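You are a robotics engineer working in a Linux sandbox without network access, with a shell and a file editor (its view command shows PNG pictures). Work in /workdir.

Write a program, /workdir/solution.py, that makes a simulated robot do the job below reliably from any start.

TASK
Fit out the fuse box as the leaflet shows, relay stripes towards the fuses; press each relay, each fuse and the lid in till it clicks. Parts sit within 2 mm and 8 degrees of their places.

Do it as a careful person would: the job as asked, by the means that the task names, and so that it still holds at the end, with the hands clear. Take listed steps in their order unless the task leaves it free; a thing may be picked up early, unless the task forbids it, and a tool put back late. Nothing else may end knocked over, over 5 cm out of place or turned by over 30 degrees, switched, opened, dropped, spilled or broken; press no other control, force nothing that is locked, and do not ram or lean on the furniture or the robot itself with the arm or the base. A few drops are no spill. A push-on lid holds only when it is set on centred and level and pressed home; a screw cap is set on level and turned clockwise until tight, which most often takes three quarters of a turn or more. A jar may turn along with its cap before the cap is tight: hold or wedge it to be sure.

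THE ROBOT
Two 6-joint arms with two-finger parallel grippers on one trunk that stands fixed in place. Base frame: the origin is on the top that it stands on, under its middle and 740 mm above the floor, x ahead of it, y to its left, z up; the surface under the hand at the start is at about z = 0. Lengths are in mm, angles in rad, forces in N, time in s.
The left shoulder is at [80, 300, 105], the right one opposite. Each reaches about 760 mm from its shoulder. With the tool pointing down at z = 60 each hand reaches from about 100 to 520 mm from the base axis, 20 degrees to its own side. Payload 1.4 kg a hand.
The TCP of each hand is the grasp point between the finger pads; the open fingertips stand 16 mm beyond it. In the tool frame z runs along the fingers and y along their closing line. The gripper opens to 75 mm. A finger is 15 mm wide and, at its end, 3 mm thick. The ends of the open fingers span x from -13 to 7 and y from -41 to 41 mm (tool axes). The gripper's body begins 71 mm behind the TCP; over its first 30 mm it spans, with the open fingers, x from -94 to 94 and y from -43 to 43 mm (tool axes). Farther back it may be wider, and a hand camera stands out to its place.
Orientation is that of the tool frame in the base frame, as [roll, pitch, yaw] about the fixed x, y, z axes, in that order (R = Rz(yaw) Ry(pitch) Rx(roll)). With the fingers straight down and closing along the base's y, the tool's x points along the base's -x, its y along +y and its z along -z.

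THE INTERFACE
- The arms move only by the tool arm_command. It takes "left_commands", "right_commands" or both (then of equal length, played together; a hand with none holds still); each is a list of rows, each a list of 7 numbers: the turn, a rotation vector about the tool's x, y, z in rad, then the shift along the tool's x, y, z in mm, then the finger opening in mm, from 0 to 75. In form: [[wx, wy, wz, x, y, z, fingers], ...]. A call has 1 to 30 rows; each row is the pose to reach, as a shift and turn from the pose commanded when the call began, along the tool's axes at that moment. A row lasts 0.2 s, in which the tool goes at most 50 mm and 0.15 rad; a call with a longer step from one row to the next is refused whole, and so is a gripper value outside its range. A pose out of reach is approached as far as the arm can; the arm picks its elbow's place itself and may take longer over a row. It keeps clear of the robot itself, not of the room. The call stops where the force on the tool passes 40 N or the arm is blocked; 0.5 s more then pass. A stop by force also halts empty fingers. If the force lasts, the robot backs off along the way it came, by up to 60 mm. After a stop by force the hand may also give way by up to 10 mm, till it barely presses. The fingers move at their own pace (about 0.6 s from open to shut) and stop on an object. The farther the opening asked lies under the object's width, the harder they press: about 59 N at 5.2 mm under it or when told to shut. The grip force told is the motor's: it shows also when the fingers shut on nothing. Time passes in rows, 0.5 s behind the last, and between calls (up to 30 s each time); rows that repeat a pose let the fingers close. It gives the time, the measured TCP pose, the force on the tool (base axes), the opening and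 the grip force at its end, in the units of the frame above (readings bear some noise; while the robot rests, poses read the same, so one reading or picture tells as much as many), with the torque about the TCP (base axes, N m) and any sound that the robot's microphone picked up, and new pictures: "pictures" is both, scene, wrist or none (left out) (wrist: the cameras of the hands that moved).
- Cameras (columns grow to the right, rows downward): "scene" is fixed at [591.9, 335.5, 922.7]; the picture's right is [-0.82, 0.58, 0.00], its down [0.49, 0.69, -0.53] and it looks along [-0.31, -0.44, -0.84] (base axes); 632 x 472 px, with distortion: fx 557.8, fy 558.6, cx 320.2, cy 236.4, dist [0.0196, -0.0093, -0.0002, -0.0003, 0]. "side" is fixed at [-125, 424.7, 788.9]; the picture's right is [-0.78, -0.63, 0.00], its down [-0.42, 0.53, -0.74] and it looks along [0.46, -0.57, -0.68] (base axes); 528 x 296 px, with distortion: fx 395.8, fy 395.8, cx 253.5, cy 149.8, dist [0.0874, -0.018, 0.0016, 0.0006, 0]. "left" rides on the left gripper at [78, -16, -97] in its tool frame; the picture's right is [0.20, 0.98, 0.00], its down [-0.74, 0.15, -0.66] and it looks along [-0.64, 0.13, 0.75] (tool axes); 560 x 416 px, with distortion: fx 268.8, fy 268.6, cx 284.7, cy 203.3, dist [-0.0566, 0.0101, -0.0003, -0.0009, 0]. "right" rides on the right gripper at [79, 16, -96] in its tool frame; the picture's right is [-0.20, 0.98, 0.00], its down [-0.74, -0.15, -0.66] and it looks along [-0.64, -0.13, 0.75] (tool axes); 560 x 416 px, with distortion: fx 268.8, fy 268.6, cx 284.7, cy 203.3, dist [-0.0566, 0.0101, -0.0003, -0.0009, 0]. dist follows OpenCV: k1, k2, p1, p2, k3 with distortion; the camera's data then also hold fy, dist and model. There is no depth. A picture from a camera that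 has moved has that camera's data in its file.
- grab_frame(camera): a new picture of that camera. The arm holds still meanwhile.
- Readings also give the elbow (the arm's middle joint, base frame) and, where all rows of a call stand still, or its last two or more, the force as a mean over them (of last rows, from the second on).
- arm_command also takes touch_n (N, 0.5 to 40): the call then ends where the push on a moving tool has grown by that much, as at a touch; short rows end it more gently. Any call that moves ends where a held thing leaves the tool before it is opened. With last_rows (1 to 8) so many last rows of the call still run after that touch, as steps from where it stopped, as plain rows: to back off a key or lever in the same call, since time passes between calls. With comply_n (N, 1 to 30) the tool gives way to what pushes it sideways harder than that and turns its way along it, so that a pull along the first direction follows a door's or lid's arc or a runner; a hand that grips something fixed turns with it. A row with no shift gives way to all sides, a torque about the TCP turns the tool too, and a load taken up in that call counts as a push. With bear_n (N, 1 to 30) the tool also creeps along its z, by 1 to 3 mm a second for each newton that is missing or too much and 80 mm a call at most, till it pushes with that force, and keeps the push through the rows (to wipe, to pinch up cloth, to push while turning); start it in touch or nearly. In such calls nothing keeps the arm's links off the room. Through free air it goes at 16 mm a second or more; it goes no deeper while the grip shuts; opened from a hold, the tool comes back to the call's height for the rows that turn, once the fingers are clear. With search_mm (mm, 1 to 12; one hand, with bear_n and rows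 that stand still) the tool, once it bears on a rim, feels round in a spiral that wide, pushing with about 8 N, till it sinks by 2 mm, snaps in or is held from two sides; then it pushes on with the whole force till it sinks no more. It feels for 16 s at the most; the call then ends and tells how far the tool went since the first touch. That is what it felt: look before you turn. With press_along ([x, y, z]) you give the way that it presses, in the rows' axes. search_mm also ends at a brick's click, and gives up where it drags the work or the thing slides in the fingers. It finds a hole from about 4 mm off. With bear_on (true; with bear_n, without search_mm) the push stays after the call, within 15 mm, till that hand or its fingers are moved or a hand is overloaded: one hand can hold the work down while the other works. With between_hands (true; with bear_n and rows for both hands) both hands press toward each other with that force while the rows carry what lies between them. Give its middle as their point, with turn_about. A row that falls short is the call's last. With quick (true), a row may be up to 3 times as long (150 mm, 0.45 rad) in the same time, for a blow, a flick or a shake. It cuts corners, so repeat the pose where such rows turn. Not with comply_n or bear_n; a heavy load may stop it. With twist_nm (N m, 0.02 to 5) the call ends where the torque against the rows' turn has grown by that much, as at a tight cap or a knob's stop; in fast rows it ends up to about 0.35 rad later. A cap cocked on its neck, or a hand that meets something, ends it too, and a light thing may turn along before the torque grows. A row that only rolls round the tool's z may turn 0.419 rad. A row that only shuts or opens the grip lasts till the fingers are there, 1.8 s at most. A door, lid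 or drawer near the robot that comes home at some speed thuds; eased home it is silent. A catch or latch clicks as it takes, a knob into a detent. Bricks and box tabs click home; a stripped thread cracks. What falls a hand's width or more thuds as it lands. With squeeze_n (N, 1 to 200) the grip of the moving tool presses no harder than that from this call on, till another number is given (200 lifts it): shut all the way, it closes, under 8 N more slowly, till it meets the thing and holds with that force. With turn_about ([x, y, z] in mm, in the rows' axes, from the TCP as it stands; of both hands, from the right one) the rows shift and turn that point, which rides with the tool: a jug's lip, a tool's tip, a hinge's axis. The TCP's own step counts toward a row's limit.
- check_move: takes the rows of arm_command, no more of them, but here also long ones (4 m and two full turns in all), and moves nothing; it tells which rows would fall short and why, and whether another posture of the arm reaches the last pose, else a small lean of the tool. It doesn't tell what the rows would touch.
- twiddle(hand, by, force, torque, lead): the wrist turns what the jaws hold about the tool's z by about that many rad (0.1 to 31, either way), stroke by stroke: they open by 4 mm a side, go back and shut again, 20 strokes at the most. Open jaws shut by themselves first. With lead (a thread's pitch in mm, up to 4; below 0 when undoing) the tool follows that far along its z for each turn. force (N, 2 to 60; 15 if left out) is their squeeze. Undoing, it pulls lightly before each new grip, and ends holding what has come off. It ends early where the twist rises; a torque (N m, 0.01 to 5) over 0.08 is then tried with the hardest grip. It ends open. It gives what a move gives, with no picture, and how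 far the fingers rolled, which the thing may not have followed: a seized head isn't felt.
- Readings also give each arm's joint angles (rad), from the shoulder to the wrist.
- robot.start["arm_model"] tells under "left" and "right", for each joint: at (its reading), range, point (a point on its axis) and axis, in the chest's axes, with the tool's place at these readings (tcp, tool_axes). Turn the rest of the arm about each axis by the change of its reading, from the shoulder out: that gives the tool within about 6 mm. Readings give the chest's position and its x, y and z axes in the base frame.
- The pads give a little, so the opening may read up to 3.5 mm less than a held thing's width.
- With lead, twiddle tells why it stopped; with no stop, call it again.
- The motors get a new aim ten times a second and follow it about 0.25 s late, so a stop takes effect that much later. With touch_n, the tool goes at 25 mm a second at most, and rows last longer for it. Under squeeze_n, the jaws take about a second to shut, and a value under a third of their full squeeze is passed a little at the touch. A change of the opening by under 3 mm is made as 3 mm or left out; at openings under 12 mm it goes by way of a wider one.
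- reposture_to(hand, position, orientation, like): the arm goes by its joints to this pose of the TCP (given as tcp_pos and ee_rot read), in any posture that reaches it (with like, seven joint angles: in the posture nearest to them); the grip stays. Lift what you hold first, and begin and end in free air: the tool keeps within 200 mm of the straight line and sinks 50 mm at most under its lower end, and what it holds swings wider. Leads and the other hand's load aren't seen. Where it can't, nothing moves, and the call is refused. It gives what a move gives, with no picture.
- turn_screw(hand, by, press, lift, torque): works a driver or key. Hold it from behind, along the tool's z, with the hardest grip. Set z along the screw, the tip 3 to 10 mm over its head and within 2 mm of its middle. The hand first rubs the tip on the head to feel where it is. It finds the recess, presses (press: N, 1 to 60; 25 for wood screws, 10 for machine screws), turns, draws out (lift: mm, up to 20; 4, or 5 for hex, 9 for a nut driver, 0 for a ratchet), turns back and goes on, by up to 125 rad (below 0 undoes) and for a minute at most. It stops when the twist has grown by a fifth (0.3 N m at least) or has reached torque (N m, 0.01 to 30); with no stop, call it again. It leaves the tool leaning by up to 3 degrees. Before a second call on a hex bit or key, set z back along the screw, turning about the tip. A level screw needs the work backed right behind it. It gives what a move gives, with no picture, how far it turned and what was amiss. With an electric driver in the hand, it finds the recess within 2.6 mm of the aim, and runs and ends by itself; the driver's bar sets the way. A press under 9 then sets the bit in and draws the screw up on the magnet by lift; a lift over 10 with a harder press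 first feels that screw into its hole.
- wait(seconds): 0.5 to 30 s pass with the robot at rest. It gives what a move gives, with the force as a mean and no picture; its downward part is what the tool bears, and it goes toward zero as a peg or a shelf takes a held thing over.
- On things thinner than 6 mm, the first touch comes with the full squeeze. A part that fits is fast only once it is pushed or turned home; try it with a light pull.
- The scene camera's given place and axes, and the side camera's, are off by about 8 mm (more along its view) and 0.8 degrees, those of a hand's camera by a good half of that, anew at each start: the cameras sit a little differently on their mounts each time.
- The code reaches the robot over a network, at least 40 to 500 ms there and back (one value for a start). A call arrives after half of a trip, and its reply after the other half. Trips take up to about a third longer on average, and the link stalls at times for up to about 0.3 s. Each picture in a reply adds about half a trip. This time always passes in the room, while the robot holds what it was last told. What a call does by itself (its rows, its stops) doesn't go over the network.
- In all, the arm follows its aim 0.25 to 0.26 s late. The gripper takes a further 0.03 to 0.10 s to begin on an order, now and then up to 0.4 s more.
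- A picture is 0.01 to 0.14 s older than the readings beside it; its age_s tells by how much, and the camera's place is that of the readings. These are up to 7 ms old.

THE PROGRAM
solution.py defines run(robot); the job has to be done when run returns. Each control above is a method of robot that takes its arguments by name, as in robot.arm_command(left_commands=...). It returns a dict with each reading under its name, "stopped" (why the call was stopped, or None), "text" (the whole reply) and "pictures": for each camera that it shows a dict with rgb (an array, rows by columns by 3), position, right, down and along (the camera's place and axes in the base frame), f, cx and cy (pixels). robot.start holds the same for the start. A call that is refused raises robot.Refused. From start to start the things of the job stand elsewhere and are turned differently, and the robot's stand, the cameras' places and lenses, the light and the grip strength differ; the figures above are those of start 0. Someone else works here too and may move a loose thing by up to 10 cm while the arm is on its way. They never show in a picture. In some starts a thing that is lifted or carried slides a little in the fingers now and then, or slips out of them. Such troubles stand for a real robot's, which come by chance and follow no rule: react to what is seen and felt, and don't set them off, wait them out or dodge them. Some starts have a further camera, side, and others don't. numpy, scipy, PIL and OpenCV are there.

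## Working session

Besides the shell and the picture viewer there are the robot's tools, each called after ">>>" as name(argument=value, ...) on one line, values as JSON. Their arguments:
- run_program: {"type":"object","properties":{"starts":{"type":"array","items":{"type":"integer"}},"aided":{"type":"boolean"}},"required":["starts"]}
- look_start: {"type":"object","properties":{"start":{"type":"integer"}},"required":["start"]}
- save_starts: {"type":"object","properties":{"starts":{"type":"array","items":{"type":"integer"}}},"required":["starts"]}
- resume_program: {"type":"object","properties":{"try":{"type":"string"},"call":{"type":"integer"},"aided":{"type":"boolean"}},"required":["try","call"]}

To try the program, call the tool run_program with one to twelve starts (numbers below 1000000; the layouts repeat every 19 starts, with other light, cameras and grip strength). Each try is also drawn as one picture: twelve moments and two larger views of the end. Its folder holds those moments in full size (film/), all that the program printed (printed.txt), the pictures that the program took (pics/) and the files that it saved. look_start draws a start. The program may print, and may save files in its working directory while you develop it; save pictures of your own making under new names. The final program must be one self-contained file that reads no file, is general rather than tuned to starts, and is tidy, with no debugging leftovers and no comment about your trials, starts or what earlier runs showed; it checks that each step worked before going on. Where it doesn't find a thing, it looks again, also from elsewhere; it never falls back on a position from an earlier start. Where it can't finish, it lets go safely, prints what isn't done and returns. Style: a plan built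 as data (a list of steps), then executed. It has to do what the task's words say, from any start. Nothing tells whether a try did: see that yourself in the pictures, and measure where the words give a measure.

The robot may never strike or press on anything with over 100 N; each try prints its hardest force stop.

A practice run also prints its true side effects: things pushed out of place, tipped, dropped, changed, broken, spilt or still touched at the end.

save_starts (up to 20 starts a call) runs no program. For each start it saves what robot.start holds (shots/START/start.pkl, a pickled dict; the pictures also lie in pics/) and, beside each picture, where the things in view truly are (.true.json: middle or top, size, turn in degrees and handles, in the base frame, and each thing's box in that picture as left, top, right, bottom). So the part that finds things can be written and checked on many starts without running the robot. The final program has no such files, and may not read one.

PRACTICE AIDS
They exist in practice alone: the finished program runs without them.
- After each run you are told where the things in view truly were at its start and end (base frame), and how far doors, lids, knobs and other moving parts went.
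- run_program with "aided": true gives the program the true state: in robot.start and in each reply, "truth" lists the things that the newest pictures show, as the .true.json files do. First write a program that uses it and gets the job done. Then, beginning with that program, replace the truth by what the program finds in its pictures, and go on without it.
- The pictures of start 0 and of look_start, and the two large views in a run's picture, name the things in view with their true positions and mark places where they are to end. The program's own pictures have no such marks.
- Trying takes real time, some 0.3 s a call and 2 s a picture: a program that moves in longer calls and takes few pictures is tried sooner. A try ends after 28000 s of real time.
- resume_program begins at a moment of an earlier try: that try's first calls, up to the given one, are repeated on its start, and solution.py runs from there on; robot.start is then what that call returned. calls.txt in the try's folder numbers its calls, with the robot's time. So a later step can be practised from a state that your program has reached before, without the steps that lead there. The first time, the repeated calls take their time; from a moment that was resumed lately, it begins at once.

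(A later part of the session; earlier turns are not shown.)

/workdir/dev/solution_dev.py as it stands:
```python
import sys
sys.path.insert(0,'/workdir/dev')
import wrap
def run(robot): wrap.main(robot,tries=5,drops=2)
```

```bash
cd /workdir; cp dev/solution_dev.py solution.py; cat src/c_thing.py; cat dev/t_onbox.py
```

```text
# ------------------------------------------------------- the parts in a picture

# Each colour as a wedge of tones: where it points, its way and spread in degrees, and its least depth.
HUES = {"red": ((0.03, -0.08), 34, 12, 0.42), "orange": ((0.42, 0), 83, 10, 0.55), "yellow": ((0.06, 0.1), 89, 11, 0.53),
        "green": ((0.4, 0.2), 177, 18, 0.62), "teal": ((0.05, 0.15), 213, 14, 0.25), "blue": ((0.05, 0.15), 245, 14, 0.45)}
# What has no hue: its range of lightness, and how much like wood it may look.
SHADES = {"black": (-9, -0.45, 0.4), "grey": (-1.0, 9, 0.24), "white": (-1.0, 9, 0.24), "metal": (-9, 9, 0.24)}


def ramp(x, start, end):
    return np.clip((x - start) / (end - start), 0, 1)


def likeness(tones, colour):
    """How much tones look like a colour, from 0 to 1."""
    if colour in SHADES:
        red, warm, light = np.moveaxis(tones, -1, 0)
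        low, high, warmest = SHADES[colour]
        plain = ramp(0.4 * red + 0.92 * warm, warmest, warmest - 0.14) * ramp(np.hypot(red, warm), 0.45, 0.3)
        return plain * ramp(light, low - 0.15, low + 0.15) * ramp(light, high + 0.15, high - 0.15)
    tip, hue, width, least = HUES[colour]
    red, warm = np.moveaxis(tones[..., :2] - np.float32(tip), -1, 0)
    off = abs((np.degrees(np.arctan2(warm, red)) - hue + 180) % 360 - 180)
    return ramp(off, 1.3 * width, 0.7 * width) * ramp(np.hypot(red, warm), 0.75 * least, 1.25 * least)


def own_likeness(tones, colour, held):
    """As likeness; the shade of a hand leaves less to tell a held thing's colour by."""
    if not held:
        return likeness(tones, colour)
    return 0.3 + 0.7 * likeness(tones, "metal" if colour in ("grey", "white") else colour)


class Cuboid:
    """Points on the twelve edges of a body that stands on its frame's xy plane."""

    def __init__(self, size, rounding):
        self.half, self.rounding = np.array(size) / 2, rounding
        self.middle = np.array([0, 0, self.half[2]])
        signs, ways, places = [], [], []
        for axis, a, b in itertools.product(range(3), (-1, 1), (-1, 1)):
            for t in np.linspace(-1, 1, 2 + min(int(size[axis] / 4), 10)) * (self.half[axis] - 2):
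                signs.append(np.roll([0, a, b], axis))
                ways.append(np.eye(3)[axis])
                places.append(ways[-1] * t)
        self.signs, self.ways = np.array(signs), np.array(ways)
        self.points = self.middle + self.signs * (self.half - rounding) + places

    def outline(self, picture, frames, edges="outline"):
        """For each frame: the edges' pixels, their outward normals, and their share in the picture.

        The `edges` are those of the "outline", those of the "upper" face, or the "creases" between faces.
        """
        seen = inv(picture.pose) @ frames
        eyes = inv(seen)[..., None, :3, 3] - self.middle
        facing = (self.signs * eyes > self.half - self.rounding).sum(-1)
        up = np.round(frames[..., 2:3, :3]) * (edges == "upper")
        chosen = (self.signs * up).sum(-1) > 0 if edges == "upper" else facing == 1 + (edges == "creases")
        local = place(seen, self.points)
        at = picture.project(local)
        along = picture.project(place(seen, self.points + self.ways)) - at
        lengths = np.linalg.norm(along, axis=-1) + 1e-9
        normals = along[..., ::-1] * [1, -1] / lengths[..., None]
        normals *= np.sign(((at - picture.project(place(seen, self.middle + up * self.half))) * normals).sum(-1))[..., None]
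        scale = picture.focal[0] / np.maximum(local[..., 2], 30)
        return at + normals * (self.rounding * scale)[..., None], normals, chosen * np.minimum(lengths / scale, 1)


SHAPES = {"fuse": Cuboid(BODY["fuse"], 0.3), "relay": Cuboid(BODY["relay"], 1.0), "lid": Cuboid(BODY["lid"], 1.2)}


def outline_scores(picture, kind, colour, frames, shown=None, held=False, edges="outline"):
    """How well a body's outline fits the picture at each of the frames, from 0 to 1."""
    at, normals, shares = SHAPES[kind].outline(picture, frames, edges)
    shares = shares * (sample(picture.free, at) if shown is None else shown)
    inner, outer = (sample(picture.tones, at + step * normals) for step in (-2, 2))
    contrast = ramp(np.linalg.norm((inner - outer) * np.float32([1, 1, 0.6]), axis=-1), 0.03, 0.3)
    fits = own_likeness(inner, colour, held) * contrast * (1 - (0.3 if colour in SHADES else 0.8) * likeness(outer, colour))
    return (fits * shares).sum(-1) / np.maximum(shares.sum(-1), 12)


def crease_scores(picture, kind, frames, shown):
    """How clearly the picture shows a body's creases at each of the frames, from 0 to 1."""
    at, normals, shares = SHAPES[kind].outline(picture, frames, "creases")
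    inner, outer = (sample(picture.tones, at + step * normals)[..., 2] for step in (-4, 2))
    return (ramp(abs(inner - outer), 0.05, 0.4) * shares * shown).sum(-1) / np.maximum((shares * shown).sum(-1), 8)


FIXED = 1e-4  # the spread of what a fit is to leave alone


def fit_outline(picture, kind, colour, T, spread, axes, held=False):
    """Moves the frame T onto the body's outline, by about `spread` along `axes`; also gives the share that fits."""
    shape, x, spread = SHAPES[kind], np.zeros(7), np.r_[spread, 0.3]  # the last: pixels by which blur widens it
    image = blur(picture.rgb.astype(np.float32), 0.5)

    def moved(x):
        return T @ axes @ frame(x) @ inv(axes)

    for reach in (2.5, 1.5):
        at, normals, shares = shape.outline(picture, moved(x))
        used = (shares > 0.15) & picture.sees(shape.points + 0.5 * shape.signs * [1, 0, 1], moved(x))
        if used.sum() < 8:
            return T, 0.0
        at, normals, shares = at[used], normals[used], shares[used]
        cut = profiles(image, at, normals, reach + 1.25)
        offsets, heights = peaks(np.linalg.norm(cut[:, 6:] - cut[:, :-6], axis=-1))
        goal = at + normals * offsets[:, None]
        own = own_likeness(sample(picture.tones, (goal - 2.5 * normals)[None])[0], colour, held)
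        weights = ramp(heights, 4, 14) * ramp(own, 0.05, 0.4) * (abs(offsets) < reach + 0.25)

        def misses(x):
            seen = shape.outline(picture, moved(x))[0][used]
            return np.r_[(((seen - goal) * normals).sum(1) + x[6]) * weights * np.sqrt(shares), 0.6 * x / spread]

        fit = least_squares(misses, x, loss=edge_loss(len(goal)), f_scale=reach / 3, x_scale=spread, max_nfev=10)
        x = fit.x
    return moved(x), np.average(weights * (abs(fit.fun[:-7]) < 0.8), weights=shares)


def rests(kind):
    """The ways in which a part can rest, as frames from the point of the surface under its body."""
    thick, _, tall = BODY[kind]
    return {"flat": shift(tall / 2, 0, thick / 2) @ turn(1, -math.pi / 2), "sunk": np.eye(4),
            "upright": shift(z=PINS[kind]), "inverted": shift(z=tall) @ turn(1, math.pi)}


def tones_at(picture, kind, T, points, beside=False):
    """The tones at points of a part; NaN where they are hidden, or not seen `beside` its body."""
    shape, seen = SHAPES[kind], inv(picture.pose) @ T
    body = solid(place(seen, shape.middle + (shape.half - 0.3) * CORNERS))
    shown = picture.sees(points, T) & ~shaded(place(seen, points) * (2 if beside else 1), [body])
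    return np.where(shown[:, None], sample(picture.tones, picture.pixels(points, T)[None])[0], np.nan)


def pin_score(picture, kind, T):
    """How clearly the pins show where the frame puts them, from 0 to 1."""
    x, own, beside = (0, [-8.25, -8.25, 8.25, 8.25], [-15, -1, 1, 15]) if kind == "fuse" else (6, [-6, -2, 2, 6], [-15, -16, 16, 15])
    on, off = (tones_at(picture, kind, T, np.stack(grid([x], y, [-4, -6, -8, -10]), -1), True) for y in (own, beside))
    metal = likeness(on, "metal")
    marks = metal * (1 - likeness(off, "metal") + ramp(np.linalg.norm(on - off, axis=1), 0.05, 0.35)) / 2
    return np.nansum(marks) / max(np.isfinite(marks).sum(), 6)


def stripe_scores(picture, T):
    """How much darker than the rest the head of a relay is at the stripe's place, for each quarter turn."""
    points = np.stack(grid(np.linspace(-6, 6, 5), [-10.3, -9.5, -8.7], [BODY["relay"][2]]), -1)
    lights = np.array([tones_at(picture, "relay", T @ turn(2, k * math.pi / 2), points)[:, 2] for k in range(4)])
    counts = np.isfinite(lights).sum(1)
    means = np.where(counts >= 6, np.nansum(lights, 1) / np.maximum(counts, 1), np.nan)
    if np.isfinite(means).sum() < 3:
        return np.zeros(4)
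    return np.nan_to_num([np.nanmin(np.delete(means, k)) - means[k] for k in range(4)])


def find_stripe(picture, T):
    """The true frame of a relay whose head is seen from close by near the frame T, or None if its stripe doesn't show."""
    x, y, quarters = grid(np.arange(-1.5, 1.6, 0.5), np.arange(-6, 6.1, 0.4), np.arange(4))
    frames = picture.pose @ shift(x, y) @ inv(picture.pose) @ T @ turn(2, quarters * math.pi / 2)

    def light(xs, ys):
        points = np.stack(grid(xs, ys, [BODY["relay"][2]]), -1)
        return sample(picture.tones[..., 2], picture.pixels(points, frames)).mean(1)

    bar = np.max([light([x - 2, x, x + 2], [-10.5, -8.5]) for x in (-7, 0, 7)], 0)
    ends = np.min([light([x], [-10.5, -9.5, -8.5]) for x in (-12.4, 12.4)], 0) - bar
    beside = np.min([light([x - 3, x, x + 3], [-5, -3]) for x in (-5, 5)], 0) - bar
    letters = light(np.arange(-8, 9, 2), [2, 4]) - bar
    scores = np.min([beside, 2 * ends, 3 * letters], 0) + 0.2 * ends
    second, best = np.sort(scores.reshape(-1, 4).max(0))[-2:]
    return frames[scores.argmax()] if best > max(0.18, second + 0.12) else None


def grey_or_white(pictures, T):
    """The colour of a plain relay, by how much lighter its upper face is than the wood round it."""
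    middle, ways = spot(T, SHAPES["relay"].middle), np.linspace(0, 2 * math.pi, 40)
    face = middle + np.stack(grid(*[np.linspace(-9, 9, 7)] * 2, [13]), -1)
    ring = middle + np.c_[45 * np.cos(ways), 45 * np.sin(ways), np.full(40, -13)]
    leads = []
    for picture in pictures:
        own, around = (sample(picture.tones, picture.pixels(points)[None])[0, :, 2] for points in (face, ring))
        wood = around[picture.sees(ring) & (around > -0.6)]
        leads.append(np.percentile(own, 70) - (np.percentile(wood, 60) if len(wood) > 8 else 0.05))
    return "white" if np.mean(leads) > 0.18 else "grey"


def plainness(picture, kind, T):
    """From 0 to 1, how plain the upper face of a lying relay is; it isn't where the pins point up."""
    face = np.stack(grid([14], np.linspace(-9.5, 9.5, 11), np.linspace(4.5, 21.5, 11)), -1)
    if kind != "relay" or abs(T[2, 2]) > 0.7 or not picture.sees(face, T).all():
        return 1.0
    light = sample(picture.tones, picture.pixels(face, T)[None])[0, :, 2]
    return ramp(np.std(light - light @ face @ np.linalg.pinv(face)), 0.115, 0.065)  # a steady rise is only shade


def way_round(picture, kind, T, pose):
    """Of the turns about the upright that leave a body's outline alike, the one that its marks bear out, and how clearly."""
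    if pose == "inverted" or pose != "flat" and kind != "relay":
        return T, 0.3
    turns, middle = 4 if kind == "relay" else 2, spot(T, SHAPES[kind].middle)
    frames = planar(*middle[:2], np.arange(turns) * 2 * math.pi / turns) @ shift(*-middle[:2]) @ T
    if pose != "flat":
        marks = 0.6 * ramp(stripe_scores(picture, T), 0.05, 0.3)
    else:
        marks = np.array([pin_score(picture, kind, each) for each in frames])
        way = picture.pose[:3, 3] - middle
        for k in np.flatnonzero((frames[:, :3, 2] @ way > 0.25 * np.linalg.norm(way)) & (kind == "relay")):
            marks[k] += 0.15 * ramp(stripe_scores(picture, frames[k]).max(), 0.15, 0.35)
    return frames[marks.argmax()], marks.max() - np.sort(marks)[-2]


def locate(picture, kind, colour, near, poses):
    """The frame of a part that rests in one of the poses near a point of a surface, and how well it fits."""
    steps, found = np.arange(-9, 9.1, 1.5), []
    x, y, yaw = grid(steps, steps, rad(np.arange(0, 90 if kind == "relay" else 180, 6)))
    for pose in poses:
        frames = planar(near[0] + x, near[1] + y, yaw, near[2]) @ rests(kind)[pose]
        scores = outline_scores(picture, kind, colour, frames)
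        if kind == "relay":  # its sides may lie in deep shade
            scores += 0.7 * outline_scores(picture, kind, colour, frames, edges="upper")
        T, _ = fit_resting(picture, kind, colour, frames[scores.argmax()])
        T, mark = way_round(picture, kind, T, pose)
        found.append((outline_scores(picture, kind, colour, T[None])[0] + 0.5 * min(mark, 0.5), mark, T))
    _, mark, T = max(found, key=lambda each: each[0])
    T, share = fit_resting(picture, kind, colour, T)
    return T, share * ramp(mark, 0, 0.2) * plainness(picture, kind, T)


def fit_resting(picture, kind, colour, T):
    """As fit_outline, for a thing that can only slide and turn on its surface."""
    upward = abs(T[2, :3]) > 0.7
    return fit_outline(picture, kind, colour, T, np.r_[np.where(upward, 0.1, FIXED), np.where(upward, FIXED, 4)], shift(*SHAPES[kind].middle))


def locate_held(picture, thing, tool):
    """The frame on a tool of a thing that may have slid between its pads, and how well it fits."""
    colour, shape, T = thing.colour, SHAPES[thing.kind], tool @ thing.T
    ray = thing.middle - (inv(tool) @ picture.pose)[:3, 3]
    axes = tool @ turn(1, math.atan2(ray[0], ray[2]))  # a slide along their z doesn't show
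    slides = np.arange(-12, 12.1, 0.5)
    frames = axes @ shift(slides) @ inv(axes) @ T
    shown = picture.sees(shape.points + 0.5 * shape.signs * [1, 0, 1], T)
    costs = 0.09 * ramp(abs(slides), 0.5, 2.5) + 0.004 * abs(slides)
    costs -= 0.25 * cv2.dilate(crease_scores(picture, thing.kind, frames, shown)[None], np.ones((1, 7)))[0]
    best = (outline_scores(picture, thing.kind, colour, frames, shown, True) - costs).argmax()
    slid, stayed = (fit_outline(picture, thing.kind, colour, each, [FIXED] * 3 + [0.5, 0.3, FIXED], inv(each) @ axes, True)
                    for each in (frames[best], T))
    T, share = slid if slid[1] > stayed[1] + 0.04 * (abs(slides[best]) > 2) else stayed
    return inv(tool) @ T, share


def locate_offered(picture, thing, T):
    """The frame of a thing that the other hand holds near the frame T, and how well it fits."""
    colour, shape = thing.colour, SHAPES[thing.kind]
    x, y = grid(*[np.arange(-7, 7.1, 1)] * 2)
    frames = picture.pose @ shift(x, y) @ inv(picture.pose) @ T
    shown = picture.sees(shape.points + 0.5 * shape.signs, T)
    T = frames[(outline_scores(picture, thing.kind, colour, frames, shown, True) - 0.015 * np.hypot(x, y)).argmax()]
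    return fit_outline(picture, thing.kind, colour, T, [FIXED] * 3 + [1, 1, 0.1], inv(T) @ picture.pose, True)
import sys; sys.path.insert(0,'/workdir/dev')
from replay import *
CASES=[('035_start43',(243,-115,64),'white'),('035_start60',(336,-9,69),'white'),('035_start66',(414,-72,64),'grey'),('035_start46',(297,-95,54),'green'),('035_start49',(334,22,19),'white'),('035_start42',(462,78,17),'red')]
def sets(name):
    out=[]
    for f in sorted(glob.glob('/workdir/runs/'+name+'/d/*loose.pkl')):
        d=pickle.load(open(f,'rb'))
        if len(d[0])>1: out.append((int(f.split('/')[-1][:4]),d[0]))
    return out
if __name__=='__main__':
  rows=[]
  for name,at,colour in CASES:
    S=sets(name); print(name,[(c,len(p)) for c,p in S]); c,pics=S[-1]
    V=best_views(pics,np.array(at,float))[:4]
    ims=[cv2.resize(cv2.getRectSubPix(p.rgb,(130,110),tuple(map(float,p.pixels([at])[0]))),None,fx=2,fy=2,interpolation=cv2.INTER_CUBIC) for p in V]
    ims+=[0*ims[0]]*(4-len(ims))
    ch=Chart(at,(130,110),1); L=ch.merge(pics,at[2]+9,lambda t:t[...,2])[...,0]
    ims.append(np.dstack([np.clip(160+L*100,0,255)]*3).astype(np.uint8)); rows.append(np.hstack(ims))
  cv2.imwrite('v/a.png',np.vstack(rows)[...,::-1])
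```

```bash
cd /workdir; cat src/f_rig.py
```

```text
# ------------------------------------------------------------------ moving

def paced(way, side, stride):
    """Rows along a way of joint angles: eased at both ends, `stride` mm at the most."""
    frames = forward(side, way)
    moves = np.linalg.norm(np.diff(frames[:, :3, 3], axis=0), axis=1) / stride
    turns = Rotation.from_matrix(np.swapaxes(frames[:-1, :3, :3], 1, 2) @ frames[1:, :3, :3]).magnitude() / 0.135
    covered = np.r_[0, np.cumsum(np.maximum(moves, turns) + 1e-9)]
    count = math.ceil(covered[-1] + (1 if covered[-1] > 1.5 else 0))
    speeds = np.ones(count)
    speeds[[0, -1]] = 0.5
    marks = np.cumsum(speeds) / speeds.sum() * covered[-1]
    return np.stack([np.interp(marks, covered, joint) for joint in way.T], -1)


class Rig:
    """Both arms, their way to the robot and the blocks that they keep clear of."""

    def __init__(self, robot):
        self.robot = robot
        self.left, self.right = self.arms = [Arm("left"), Arm("right")]
        self.routes = 0
        self.clicked = False  # whether the last that was heard of a push fit was that it took
        self.note(robot.start)

    def note(self, reply):
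        for sound in re.findall("snap|pop", str(reply.get("heard"))):
            self.clicked = sound == "snap"
        for arm in self.arms:
            arm.read(reply)

    def other(self, arm):
        return self.right if arm is self.left else self.left

    def blocks(self, without=()):
        raise NotImplementedError

    def room_at(self, arm, without=(), alone=False, fingers=True, shy=15):
        """A function that tells, for joint angles, how many mm the arm and its load stay clear.

        The robot keeps a distance from its own body, which is allowed for with `shy` mm.
        """
        blocks = self.blocks(without)
        others, other_radii = arm_balls(self.other(arm), self.other(arm).q)
        coarse = (other_radii > 5) | (np.arange(len(others)) % 5 == 0)
        others, other_radii = others[coarse], np.maximum(other_radii[coarse], 7)

        def room(q):
            points, radii = arm_balls(arm, q, fingers)
            least = np.minimum(body_room(points, radii) - shy, barred_room(arm, q))
            points, radii = points[..., 3:, :], radii[3:]
            least = np.min([least, distance(points, radii, blocks), (points[..., 2] - radii).min(-1)], 0)
            return least if alone else np.minimum(least, apart(points, radii, others, other_radii) - 5)

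        return room

    def send(self, arm, path, trembling=0, then=()):
        """Plays rows of joint angles; gives the reason why they were stopped, if they were.

        A tremor that dies away is laid on the last so many rows; the rows `then` follow these.
        """
        swings = np.r_[np.zeros(len(path) - trembling), np.linspace(1, 0, trembling), np.zeros(len(then))]
        path = np.vstack([path, *then])
        shaken = path + np.outer(swings * (-1) ** np.arange(len(path)), TREMOR)
        for k in range(0, len(path), 30):
            piece = shaken[k:k + 30]
            try:
                reply = self.robot.arm_command(**{arm.name + "_commands": arm.rows(piece)})
            except self.robot.Refused as refusal:
                arm.aim = None
                raise Trouble(f"a move was refused: {refusal}") from refusal
            stop = reply["stopped"] or next((why for key, why in reply.items() if "out of reach" in key), None)
            known = not stop and arm.aim is not None
            if known:
                arm.passed(path[k:k + 30])
            arm.aim = forward(arm.side, piece[-1]) if known else None
            self.note(reply)
            if stop:
                return stop
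        return None

    def permitted(self, arm, path):
        """Whether the robot would take these joint angles; it is asked where they come near its body."""
        if body_room(*arm_balls(arm, path)).min() > 60:
            return True
        path = path[np.linspace(0, len(path) - 1, min(len(path), 30)).round().astype(int)]
        try:
            short = re.search(r"\(row (\d+):", self.robot.check_move(**{arm.name + "_commands": arm.rows(path)})["text"])
        except self.robot.Refused:
            return True
        if short:
            arm.barred.append(path[int(short[1]) - 1])
        return not short

    def anchor(self, arm):
        """Commands the pose that the arm is in, so that the command is known again; in free air only."""
        aim = forward(arm.side, np.clip(arm.q, JOINT_LOW + 0.02, JOINT_HIGH - 0.02))
        try:
            self.note(self.robot.reposture_to(
                hand=arm.name, position=aim[:3, 3].tolist(), like=np.insert(arm.q, 2, 0).tolist(),
                orientation=Rotation.from_matrix(aim[:3, :3]).as_euler("xyz").tolist()))
            arm.aim = aim
        except self.robot.Refused:
            arm.aim = None

    def aimed(self, arm):
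        """The joint angles from which the next move starts."""
        return arm.q if arm.aim is None else inverse(arm.side, arm.aim)

    def way_to(self, arm, goal, margin=14, then=None):
        """Rows of a free way to a frame, from which the arm can go straight on to the frame `then`."""
        if arm.slack(goal) < 0:
            raise Trouble("out of reach")
        if arm.aim is None:
            self.anchor(arm)
        last = arm.joints(blend(goal, goal if then is None else then, 4))
        for _ in range(5):
            if barred_room(arm, last).min() < 0:
                break
            self.routes += 1
            corners = route(self.aimed(arm), arm.joints(goal), self.room_at(arm), margin, self.routes)
            legs = [paced(np.linspace(a, b, 60), arm.side, 42) for a, b in zip(corners, corners[1:])]
            path = np.vstack([row for leg in legs for row in (leg, leg[-1:])])
            if self.permitted(arm, np.vstack([path, last])):
                return path
        raise Trouble("too near the robot's body")

    def travel(self, arm, goal, margin=14, then=None):
        stop = self.send(arm, self.way_to(arm, goal, margin, then))
        if stop:
            raise Trouble(f"stopped on the way: {stop}")

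    def straight(self, arm, goal, stride):
        """Rows of the straight way to a frame."""
        start = self.aimed(arm)
        way = np.vstack([start, arm.joints(blend(arm.links(start)[-1], goal, 24))])
        if not np.isfinite(way).all():
            raise Trouble("out of reach")
        return paced(way, arm.side, stride)

    def line(self, arm, goal, stride=20):
        """Goes straight to a frame; gives the reason why it was stopped, if it was."""
        return self.send(arm, self.straight(arm, goal, stride))

    def ease(self, arm, goal, stride=20):
        """As line, but comes to rest closer to the frame than friction would let it."""
        way = self.straight(arm, goal, stride)
        return self.send(arm, np.vstack([way, np.tile(way[-1], (12, 1))]), 12)

    def grip(self, arm, opening):
        if opening != arm.jaws:
            arm.jaws = opening
            self.send(arm, np.array([self.aimed(arm)]))

    def rise(self, arm, height):
        """Goes up, at first straight, also where the command lies deeper than the tool."""
        bottom = arm.tool[2, 3]
        for _ in range(4):
            lack = bottom + height - arm.tool[2, 3]
            start = arm.links(self.aimed(arm))[-1]
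            steps = [step for step in np.arange(lack + 3, 5, -6) if arm.slack(shift(z=step) @ start) > 0.03]
            goal = shift(z=steps[0]) @ start if steps else arm.over(start, lack + 3)
            if lack < 6 or arm.slack(goal) < 0:
                break
            if self.line(arm, goal, 14) and arm.load is not None and arm.tool[2, 3] < bottom + 20:
                raise Trouble(f"the {arm.load.colour} {arm.load.kind} can't be lifted")
        if arm.aim is None:
            self.anchor(arm)

    def picture(self, arm):
        picture = Picture(self.robot.grab_frame(camera=arm.name)["pictures"][arm.name], arm.tool @ arm.mount)
        corners = arm_corners(arm, True) + arm_corners(self.other(arm), False)
        solids = [solid(place(inv(picture.pose), points)) for points in corners]
        picture.solids = [planes for planes in solids if planes[:, 3].max() > 20]  # nearer ones are too coarse
        picture.arm, picture.q = arm, arm.q
        if all(each.load is None for each in self.arms):  # else it shows little of the table
            arm.casts.append(picture.wood[:2] - WOOD)
        picture.cast = np.median(arm.casts, 0)
        return picture

    def viewpoints(self, arm, target, distances, margin=25):
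        """Free tool frames from which the camera has the target in clear view, and how steeply each looks."""
        yaw, tilt, roll, far = grid(rad(np.arange(0, 360, 15)), rad(np.arange(-45, 46, 15)), rad(np.arange(-30, 31, 15)), distances)
        frames = turn(2, yaw) @ turn(0, roll) @ DOWN @ turn(1, tilt)
        sights = frames[:, :3, :3] @ arm.mount[:3, :3] @ [0, -0.26, 0.966]
        eyes = target - sights * far[:, None]
        frames[:, :3, 3] = eyes - frames[:, :3, :3] @ arm.mount[:3, 3]
        good = (sights[:, 2] < -0.55) & (arm.slack(frames) > 0.1)
        frames, sights, eyes = frames[good], sights[good], eyes[good]
        q = arm.joints(frames)
        good = self.room_at(arm)(q) > margin
        others = arm_balls(self.other(arm), self.other(arm).q)
        middles, radii = arm_balls(arm, q)
        for k in np.flatnonzero(good):
            good[k] = not (hidden(eyes[k], target[None], middles[k, :16], radii[:16] + 25)[0]
                           or hidden(eyes[k], target[None], others[0], others[1] + 25)[0])
        ways = target + (eyes[:, None] - target) * np.linspace(0.25, 0.9, 8)[:, None]
        good &= distance(ways, 0, self.blocks(("unknown",))) > 12
        return frames[good], -sights[good, 2]

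    def face(self, arm, target, distances, margin=25, unlike=()):
        """Takes the camera to a steep view of the target that isn't far to go, nor like the given postures."""
        frames, steep = self.viewpoints(arm, np.array(target, float), distances, margin)
        if not len(frames):
            raise Trouble("no place to look from")
        q = arm.joints(frames)
        scores = 3 * steep - 0.3 * np.linalg.norm((q - arm.q) * [1, 1, 1, 0.6, 0.6, 0.3], axis=1)
        scores += np.random.default_rng(self.routes).normal(0, 0.08, len(scores))
        if len(unlike):
            scores += 3 * np.linalg.norm((q[:, None] - unlike) * [1.5, 1.5, 1.5, 1, 1.3, 0.5], axis=-1).min(1)
        self.travel(arm, frames[scores.argmax()], margin - 5)
```

```bash
cd /workdir; python3 dev/t_onbox.py
```

```text
035_start43 [(87, 29), (230, 20), (289, 23), (339, 19), (387, 19), (437, 20), (488, 19), (544, 20), (601, 20)]
035_start60 [(96, 31), (275, 23), (342, 23), (402, 22), (465, 25), (524, 21), (585, 23), (647, 23), (702, 22)]
035_start66 [(93, 33), (299, 21), (362, 23), (424, 23), (487, 22), (546, 23), (605, 24), (666, 22), (723, 22), (783, 22), (843, 21)]
035_start46 [(89, 30), (264, 19), (399, 18)]
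035_start49 [(89, 30), (258, 21)]
035_start42 [(97, 31), (710, 24), (965, 21)]
```

View /workdir/v/a.png

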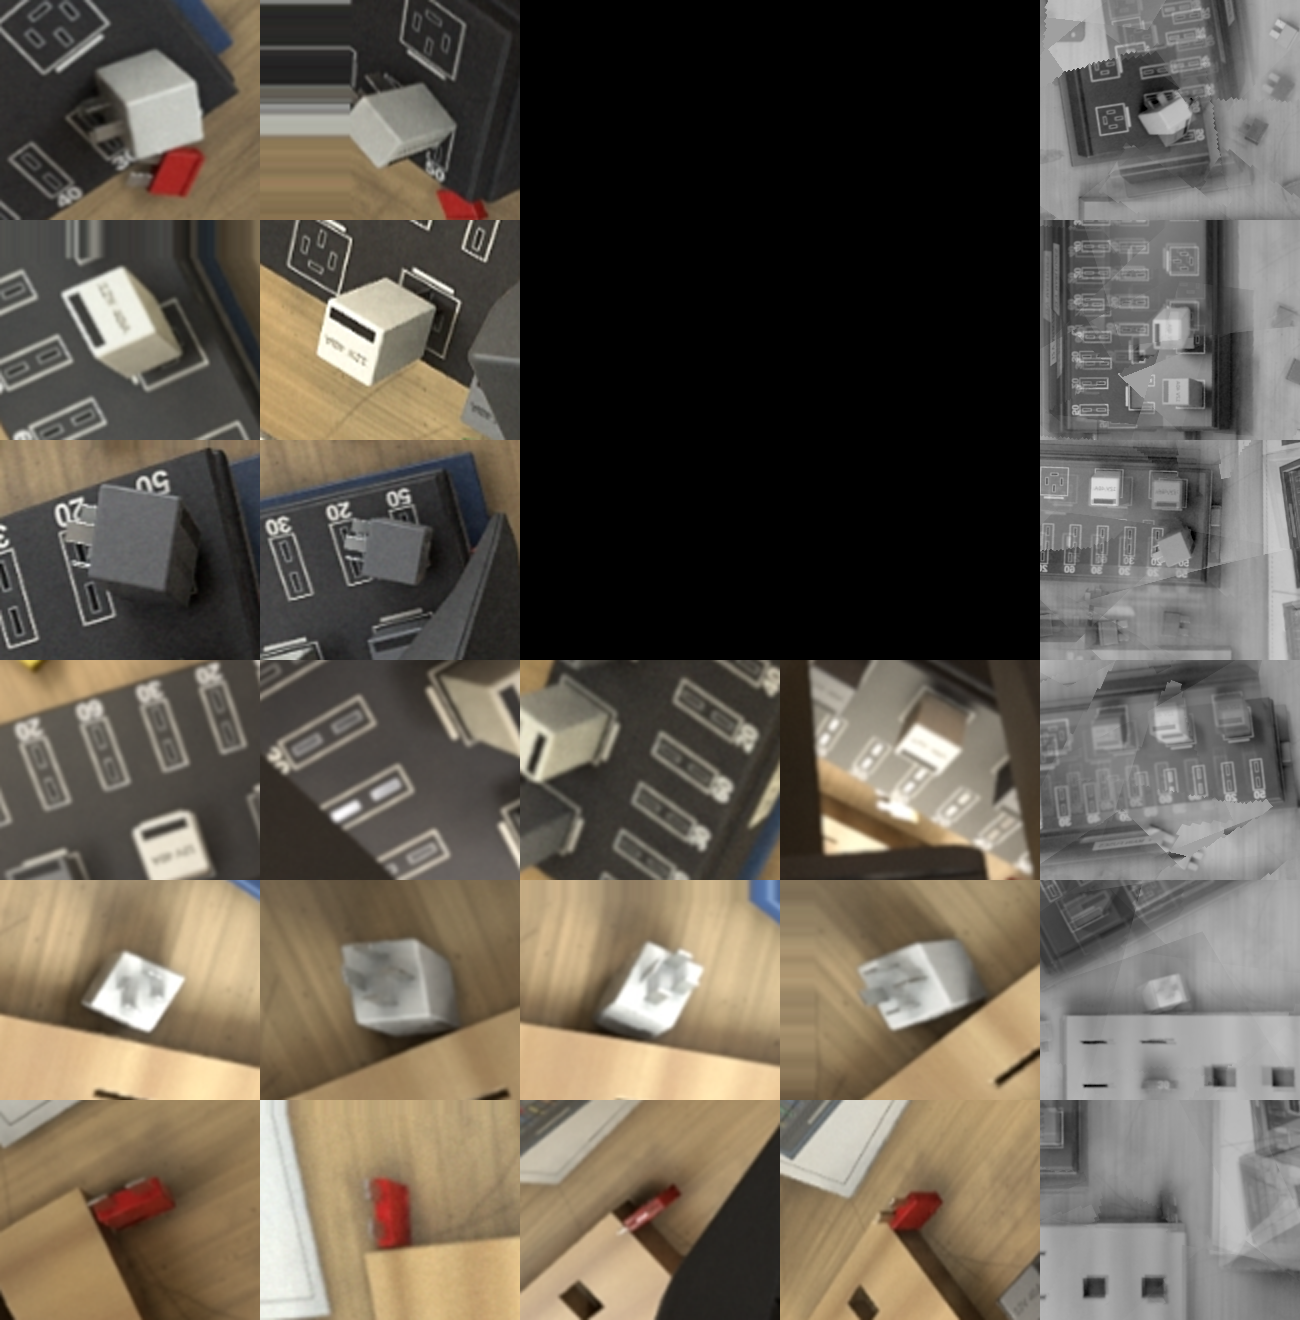

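```bash
cd /workdir; sed -n 1,115p src/c_sight.py; cat dev/replay.py; cat dev/ed.py
```

```text
# ---------------------------------------------------------------- pictures

WOOD = np.array([0.14, 0.32])  # redness and warmth of the table


def tones_of(rgb):
    """Redness, warmth and lightness of each pixel, all logarithmic."""
    mix = np.float32([[1, 0.5, 1 / 3], [-1, 0.5, 1 / 3], [0, -1, 1 / 3]])
    return np.log(blur(rgb.astype(np.float32), 0.7) + 12) @ mix


class Picture:
    """A picture, its lens and the camera's frame in the room."""

    screens = []  # the solids of things that may hide others

    def __init__(self, data, pose=None):
        self.rgb = np.asarray(data["rgb"])
        self.focal = np.array([data["f"], data.get("fy", data["f"])])
        self.centre = np.array([data["cx"], data["cy"]])
        self.dist = np.array(data.get("dist", [0] * 5), float)
        if pose is None:
            u, _, v = np.linalg.svd(np.c_[data["right"], data["down"], data["along"]])
            pose = shift(*data["position"])
            pose[:3, :3] = u @ v
        self.pose = pose
        self.solids = []  # the robot's, in the camera's frame
        self.cast = np.zeros(2)

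    def sees(self, points, thing=None):
        """Which points are in the picture and not behind the robot or a screen."""
        local = place(inv(self.pose) if thing is None else inv(self.pose) @ thing, points)
        return (local[:, 2] > 30) & self.inside(self.project(local)) & ~shaded(local, self.solids + self.screens)

    def screen(self, blocks, rim):
        """Takes it that these blocks, each with a rim round it, hide what is behind them."""
        self.screens = [solid(place(inv(self.pose) @ T, CORNERS * np.maximum(half + rim, 0.2))) for T, half in blocks]
        return self

    def free(self):
        """1 where the picture doesn't show the robot."""
        height, width = self.rgb.shape[:2]
        rows, columns = grid(np.arange(1.5, height, 4), np.arange(1.5, width, 4))
        far = 2000 * self.rays(np.c_[columns, rows]) @ self.pose[:3, :3]
        mask = (~shaded(far, self.solids)).reshape(len(np.unique(rows)), -1).astype(np.float32)
        mask = cv2.resize(cv2.erode(mask, np.ones((3, 3))), (width, height), interpolation=cv2.INTER_NEAREST)
        mask[[0, -1]] = mask[:, [0, -1]] = 0
        return mask

    def wood(self):
        """The tones of the table in this picture."""
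        tones = tones_of(self.rgb)[::3, ::3][self.free[::3, ::3] > 0]
        wooden = (abs(tones - [0.22, 0.45, 5]) < [0.22, 0.35, 1.1]).all(1)
        return np.median(tones[wooden], 0) if wooden.sum() > 200 else np.array([*WOOD + self.cast, 4.8])

    def tones(self):
        """The tones without the camera's cast, lightness counted from the table's."""
        return tones_of(self.rgb) - np.float32([*self.cast, self.wood[2]])

    def project(self, local):
        """Pixels of points that are given in the camera's frame."""
        depth = np.maximum(local[..., 2], 1.0)
        x, y = local[..., 0] / depth, local[..., 1] / depth
        r = np.minimum(x * x + y * y, 3)
        k1, k2, p1, p2, k3 = self.dist
        g = 1 + r * (k1 + r * (k2 + r * k3))
        bent = np.stack([x * g + 2 * p1 * x * y + p2 * (r + 2 * x * x),
                         y * g + p1 * (r + 2 * y * y) + 2 * p2 * x * y], -1)
        return bent * self.focal + self.centre

    def pixels(self, points, thing=None):
        """Pixels of points of the room, or of a thing with the given frame."""
        seen = inv(self.pose)
        return self.project(place(seen if thing is None else seen @ thing, points))

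    def rays(self, pixels):
        lens = np.array([[self.focal[0], 0, self.centre[0]], [0, self.focal[1], self.centre[1]], [0, 0, 1]])
        flat = cv2.undistortPoints(np.array(pixels, float).reshape(-1, 1, 2), lens, self.dist).reshape(-1, 2)
        return np.c_[flat, np.ones(len(flat))] @ self.pose[:3, :3].T

    def at_height(self, pixels, z):
        rays = self.rays(pixels)
        return self.pose[:3, 3] + rays * (z - self.pose[2, 3]) / np.minimum(rays[:, 2:], -1e-3)

    def inside(self, pixels, rim=3):
        size = np.array(self.rgb.shape[1::-1])
        return ((pixels > rim) & (pixels < size - 1 - rim)).all(-1)

    def flatten(self, image, plane, half, step):
        """The image as it lies on the xy plane of a frame: rows along y, columns along x."""
        x, y = np.meshgrid(*(np.arange(step / 2 - h, h, step) for h in half))
        return sample(image, self.pixels(np.stack([x, y, 0 * x], -1).reshape(-1, 3), plane).reshape(*x.shape, 2))

    def across(self, thing, points, ways):
        """Pixels of points on a thing's lines, and the lines' normals in the picture."""
        at = self.pixels(points, thing)
        along = self.pixels(points + 0.3 * ways, thing) - at
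        along /= np.linalg.norm(along, axis=-1, keepdims=True) + 1e-9
        return at, np.stack([along[..., 1], -along[..., 0]], -1)


def solid(points):
    """The planes that enclose the points, as rows of an outward normal and an offset."""
    return np.unique(ConvexHull(points).equations.round(5), axis=0)


def shaded(points, solids):
    """Which points a solid hides from the origin."""
    out = np.zeros(len(points), bool)
    for planes in solids:
"""Pictures of a run, rebuilt from its tape and states."""
import sys,pickle,glob,json
sys.path.insert(0,'/workdir/dev')
from wrap import *
class Run:
    def __init__(s,name):
        s.R=glob.glob('/workdir/runs/'+name+'*')[0]+'/'; s.tape={}
        with open(s.R+'tape.pkl','rb') as f:
            while True:
                try: r=pickle.load(f)
                except EOFError: break
                s.tape[r[0]]=r
        fs=sorted(glob.glob(s.R+'pics/*png'),key=lambda f:int(f.split('/')[-1].split('_')[0])); fs=[f for f in fs if '/000_' not in f]
        s.pics=dict(zip([c for c in s.tape if s.tape[c][1]=='grab_frame'],fs))
        s.log=open(s.R+'log.txt').read().splitlines()
    def job(s,call):
        f=[f for f in sorted(glob.glob(s.R+'d/*state*.pkl')) if int(f.split('/')[-1][:4])<=call][-1]
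        k,n,job=pickle.load(open(f,'rb')); job.robot=s; job.upset=False; job.__dict__.setdefault('lost',[])
        for c in range(n+1,call+1):
            if 'left_tcp_pos' in s.tape[c][3]: job.note(s.tape[c][3])
        return job
    def grab_frame(s,camera):
        f=s.pics[s.call]; d=json.load(open(f[:-3]+'json')); d['rgb']=cv2.imread(f)[...,::-1].copy(); return {'pictures':{camera:d}}
    def picture(s,call,job=None):
        job=job or s.job(call); s.call=call; arm=getattr(job,s.tape[call][2]['camera']); arm.casts=arm.casts[:22]
        return job,job.picture(arm)
    def truth(s,call):
        return next(s.tape[c][3]['truth'] for c in range(call,0,-1) if s.tape[c][3].get('truth'))
def sub(f,a,b,n=1):
    f='/workdir/'+(f if '/' in f else 'src/'+f.replace('.py','')+'.py'); s=open(f).read(); assert s.count(a)>=1,(f,a); open(f,'w').write(s.replace(a,b) if n==0 else s.replace(a,b,n))
def between(f,a,b,new):
    f='/workdir/'+(f if '/' in f else 'src/'+f.replace('.py','')+'.py'); s=open(f).read(); i=s.index(a); j=s.index(b,i+1) if b else len(s); open(f,'w').write(s[:i]+new+s[j:])
```

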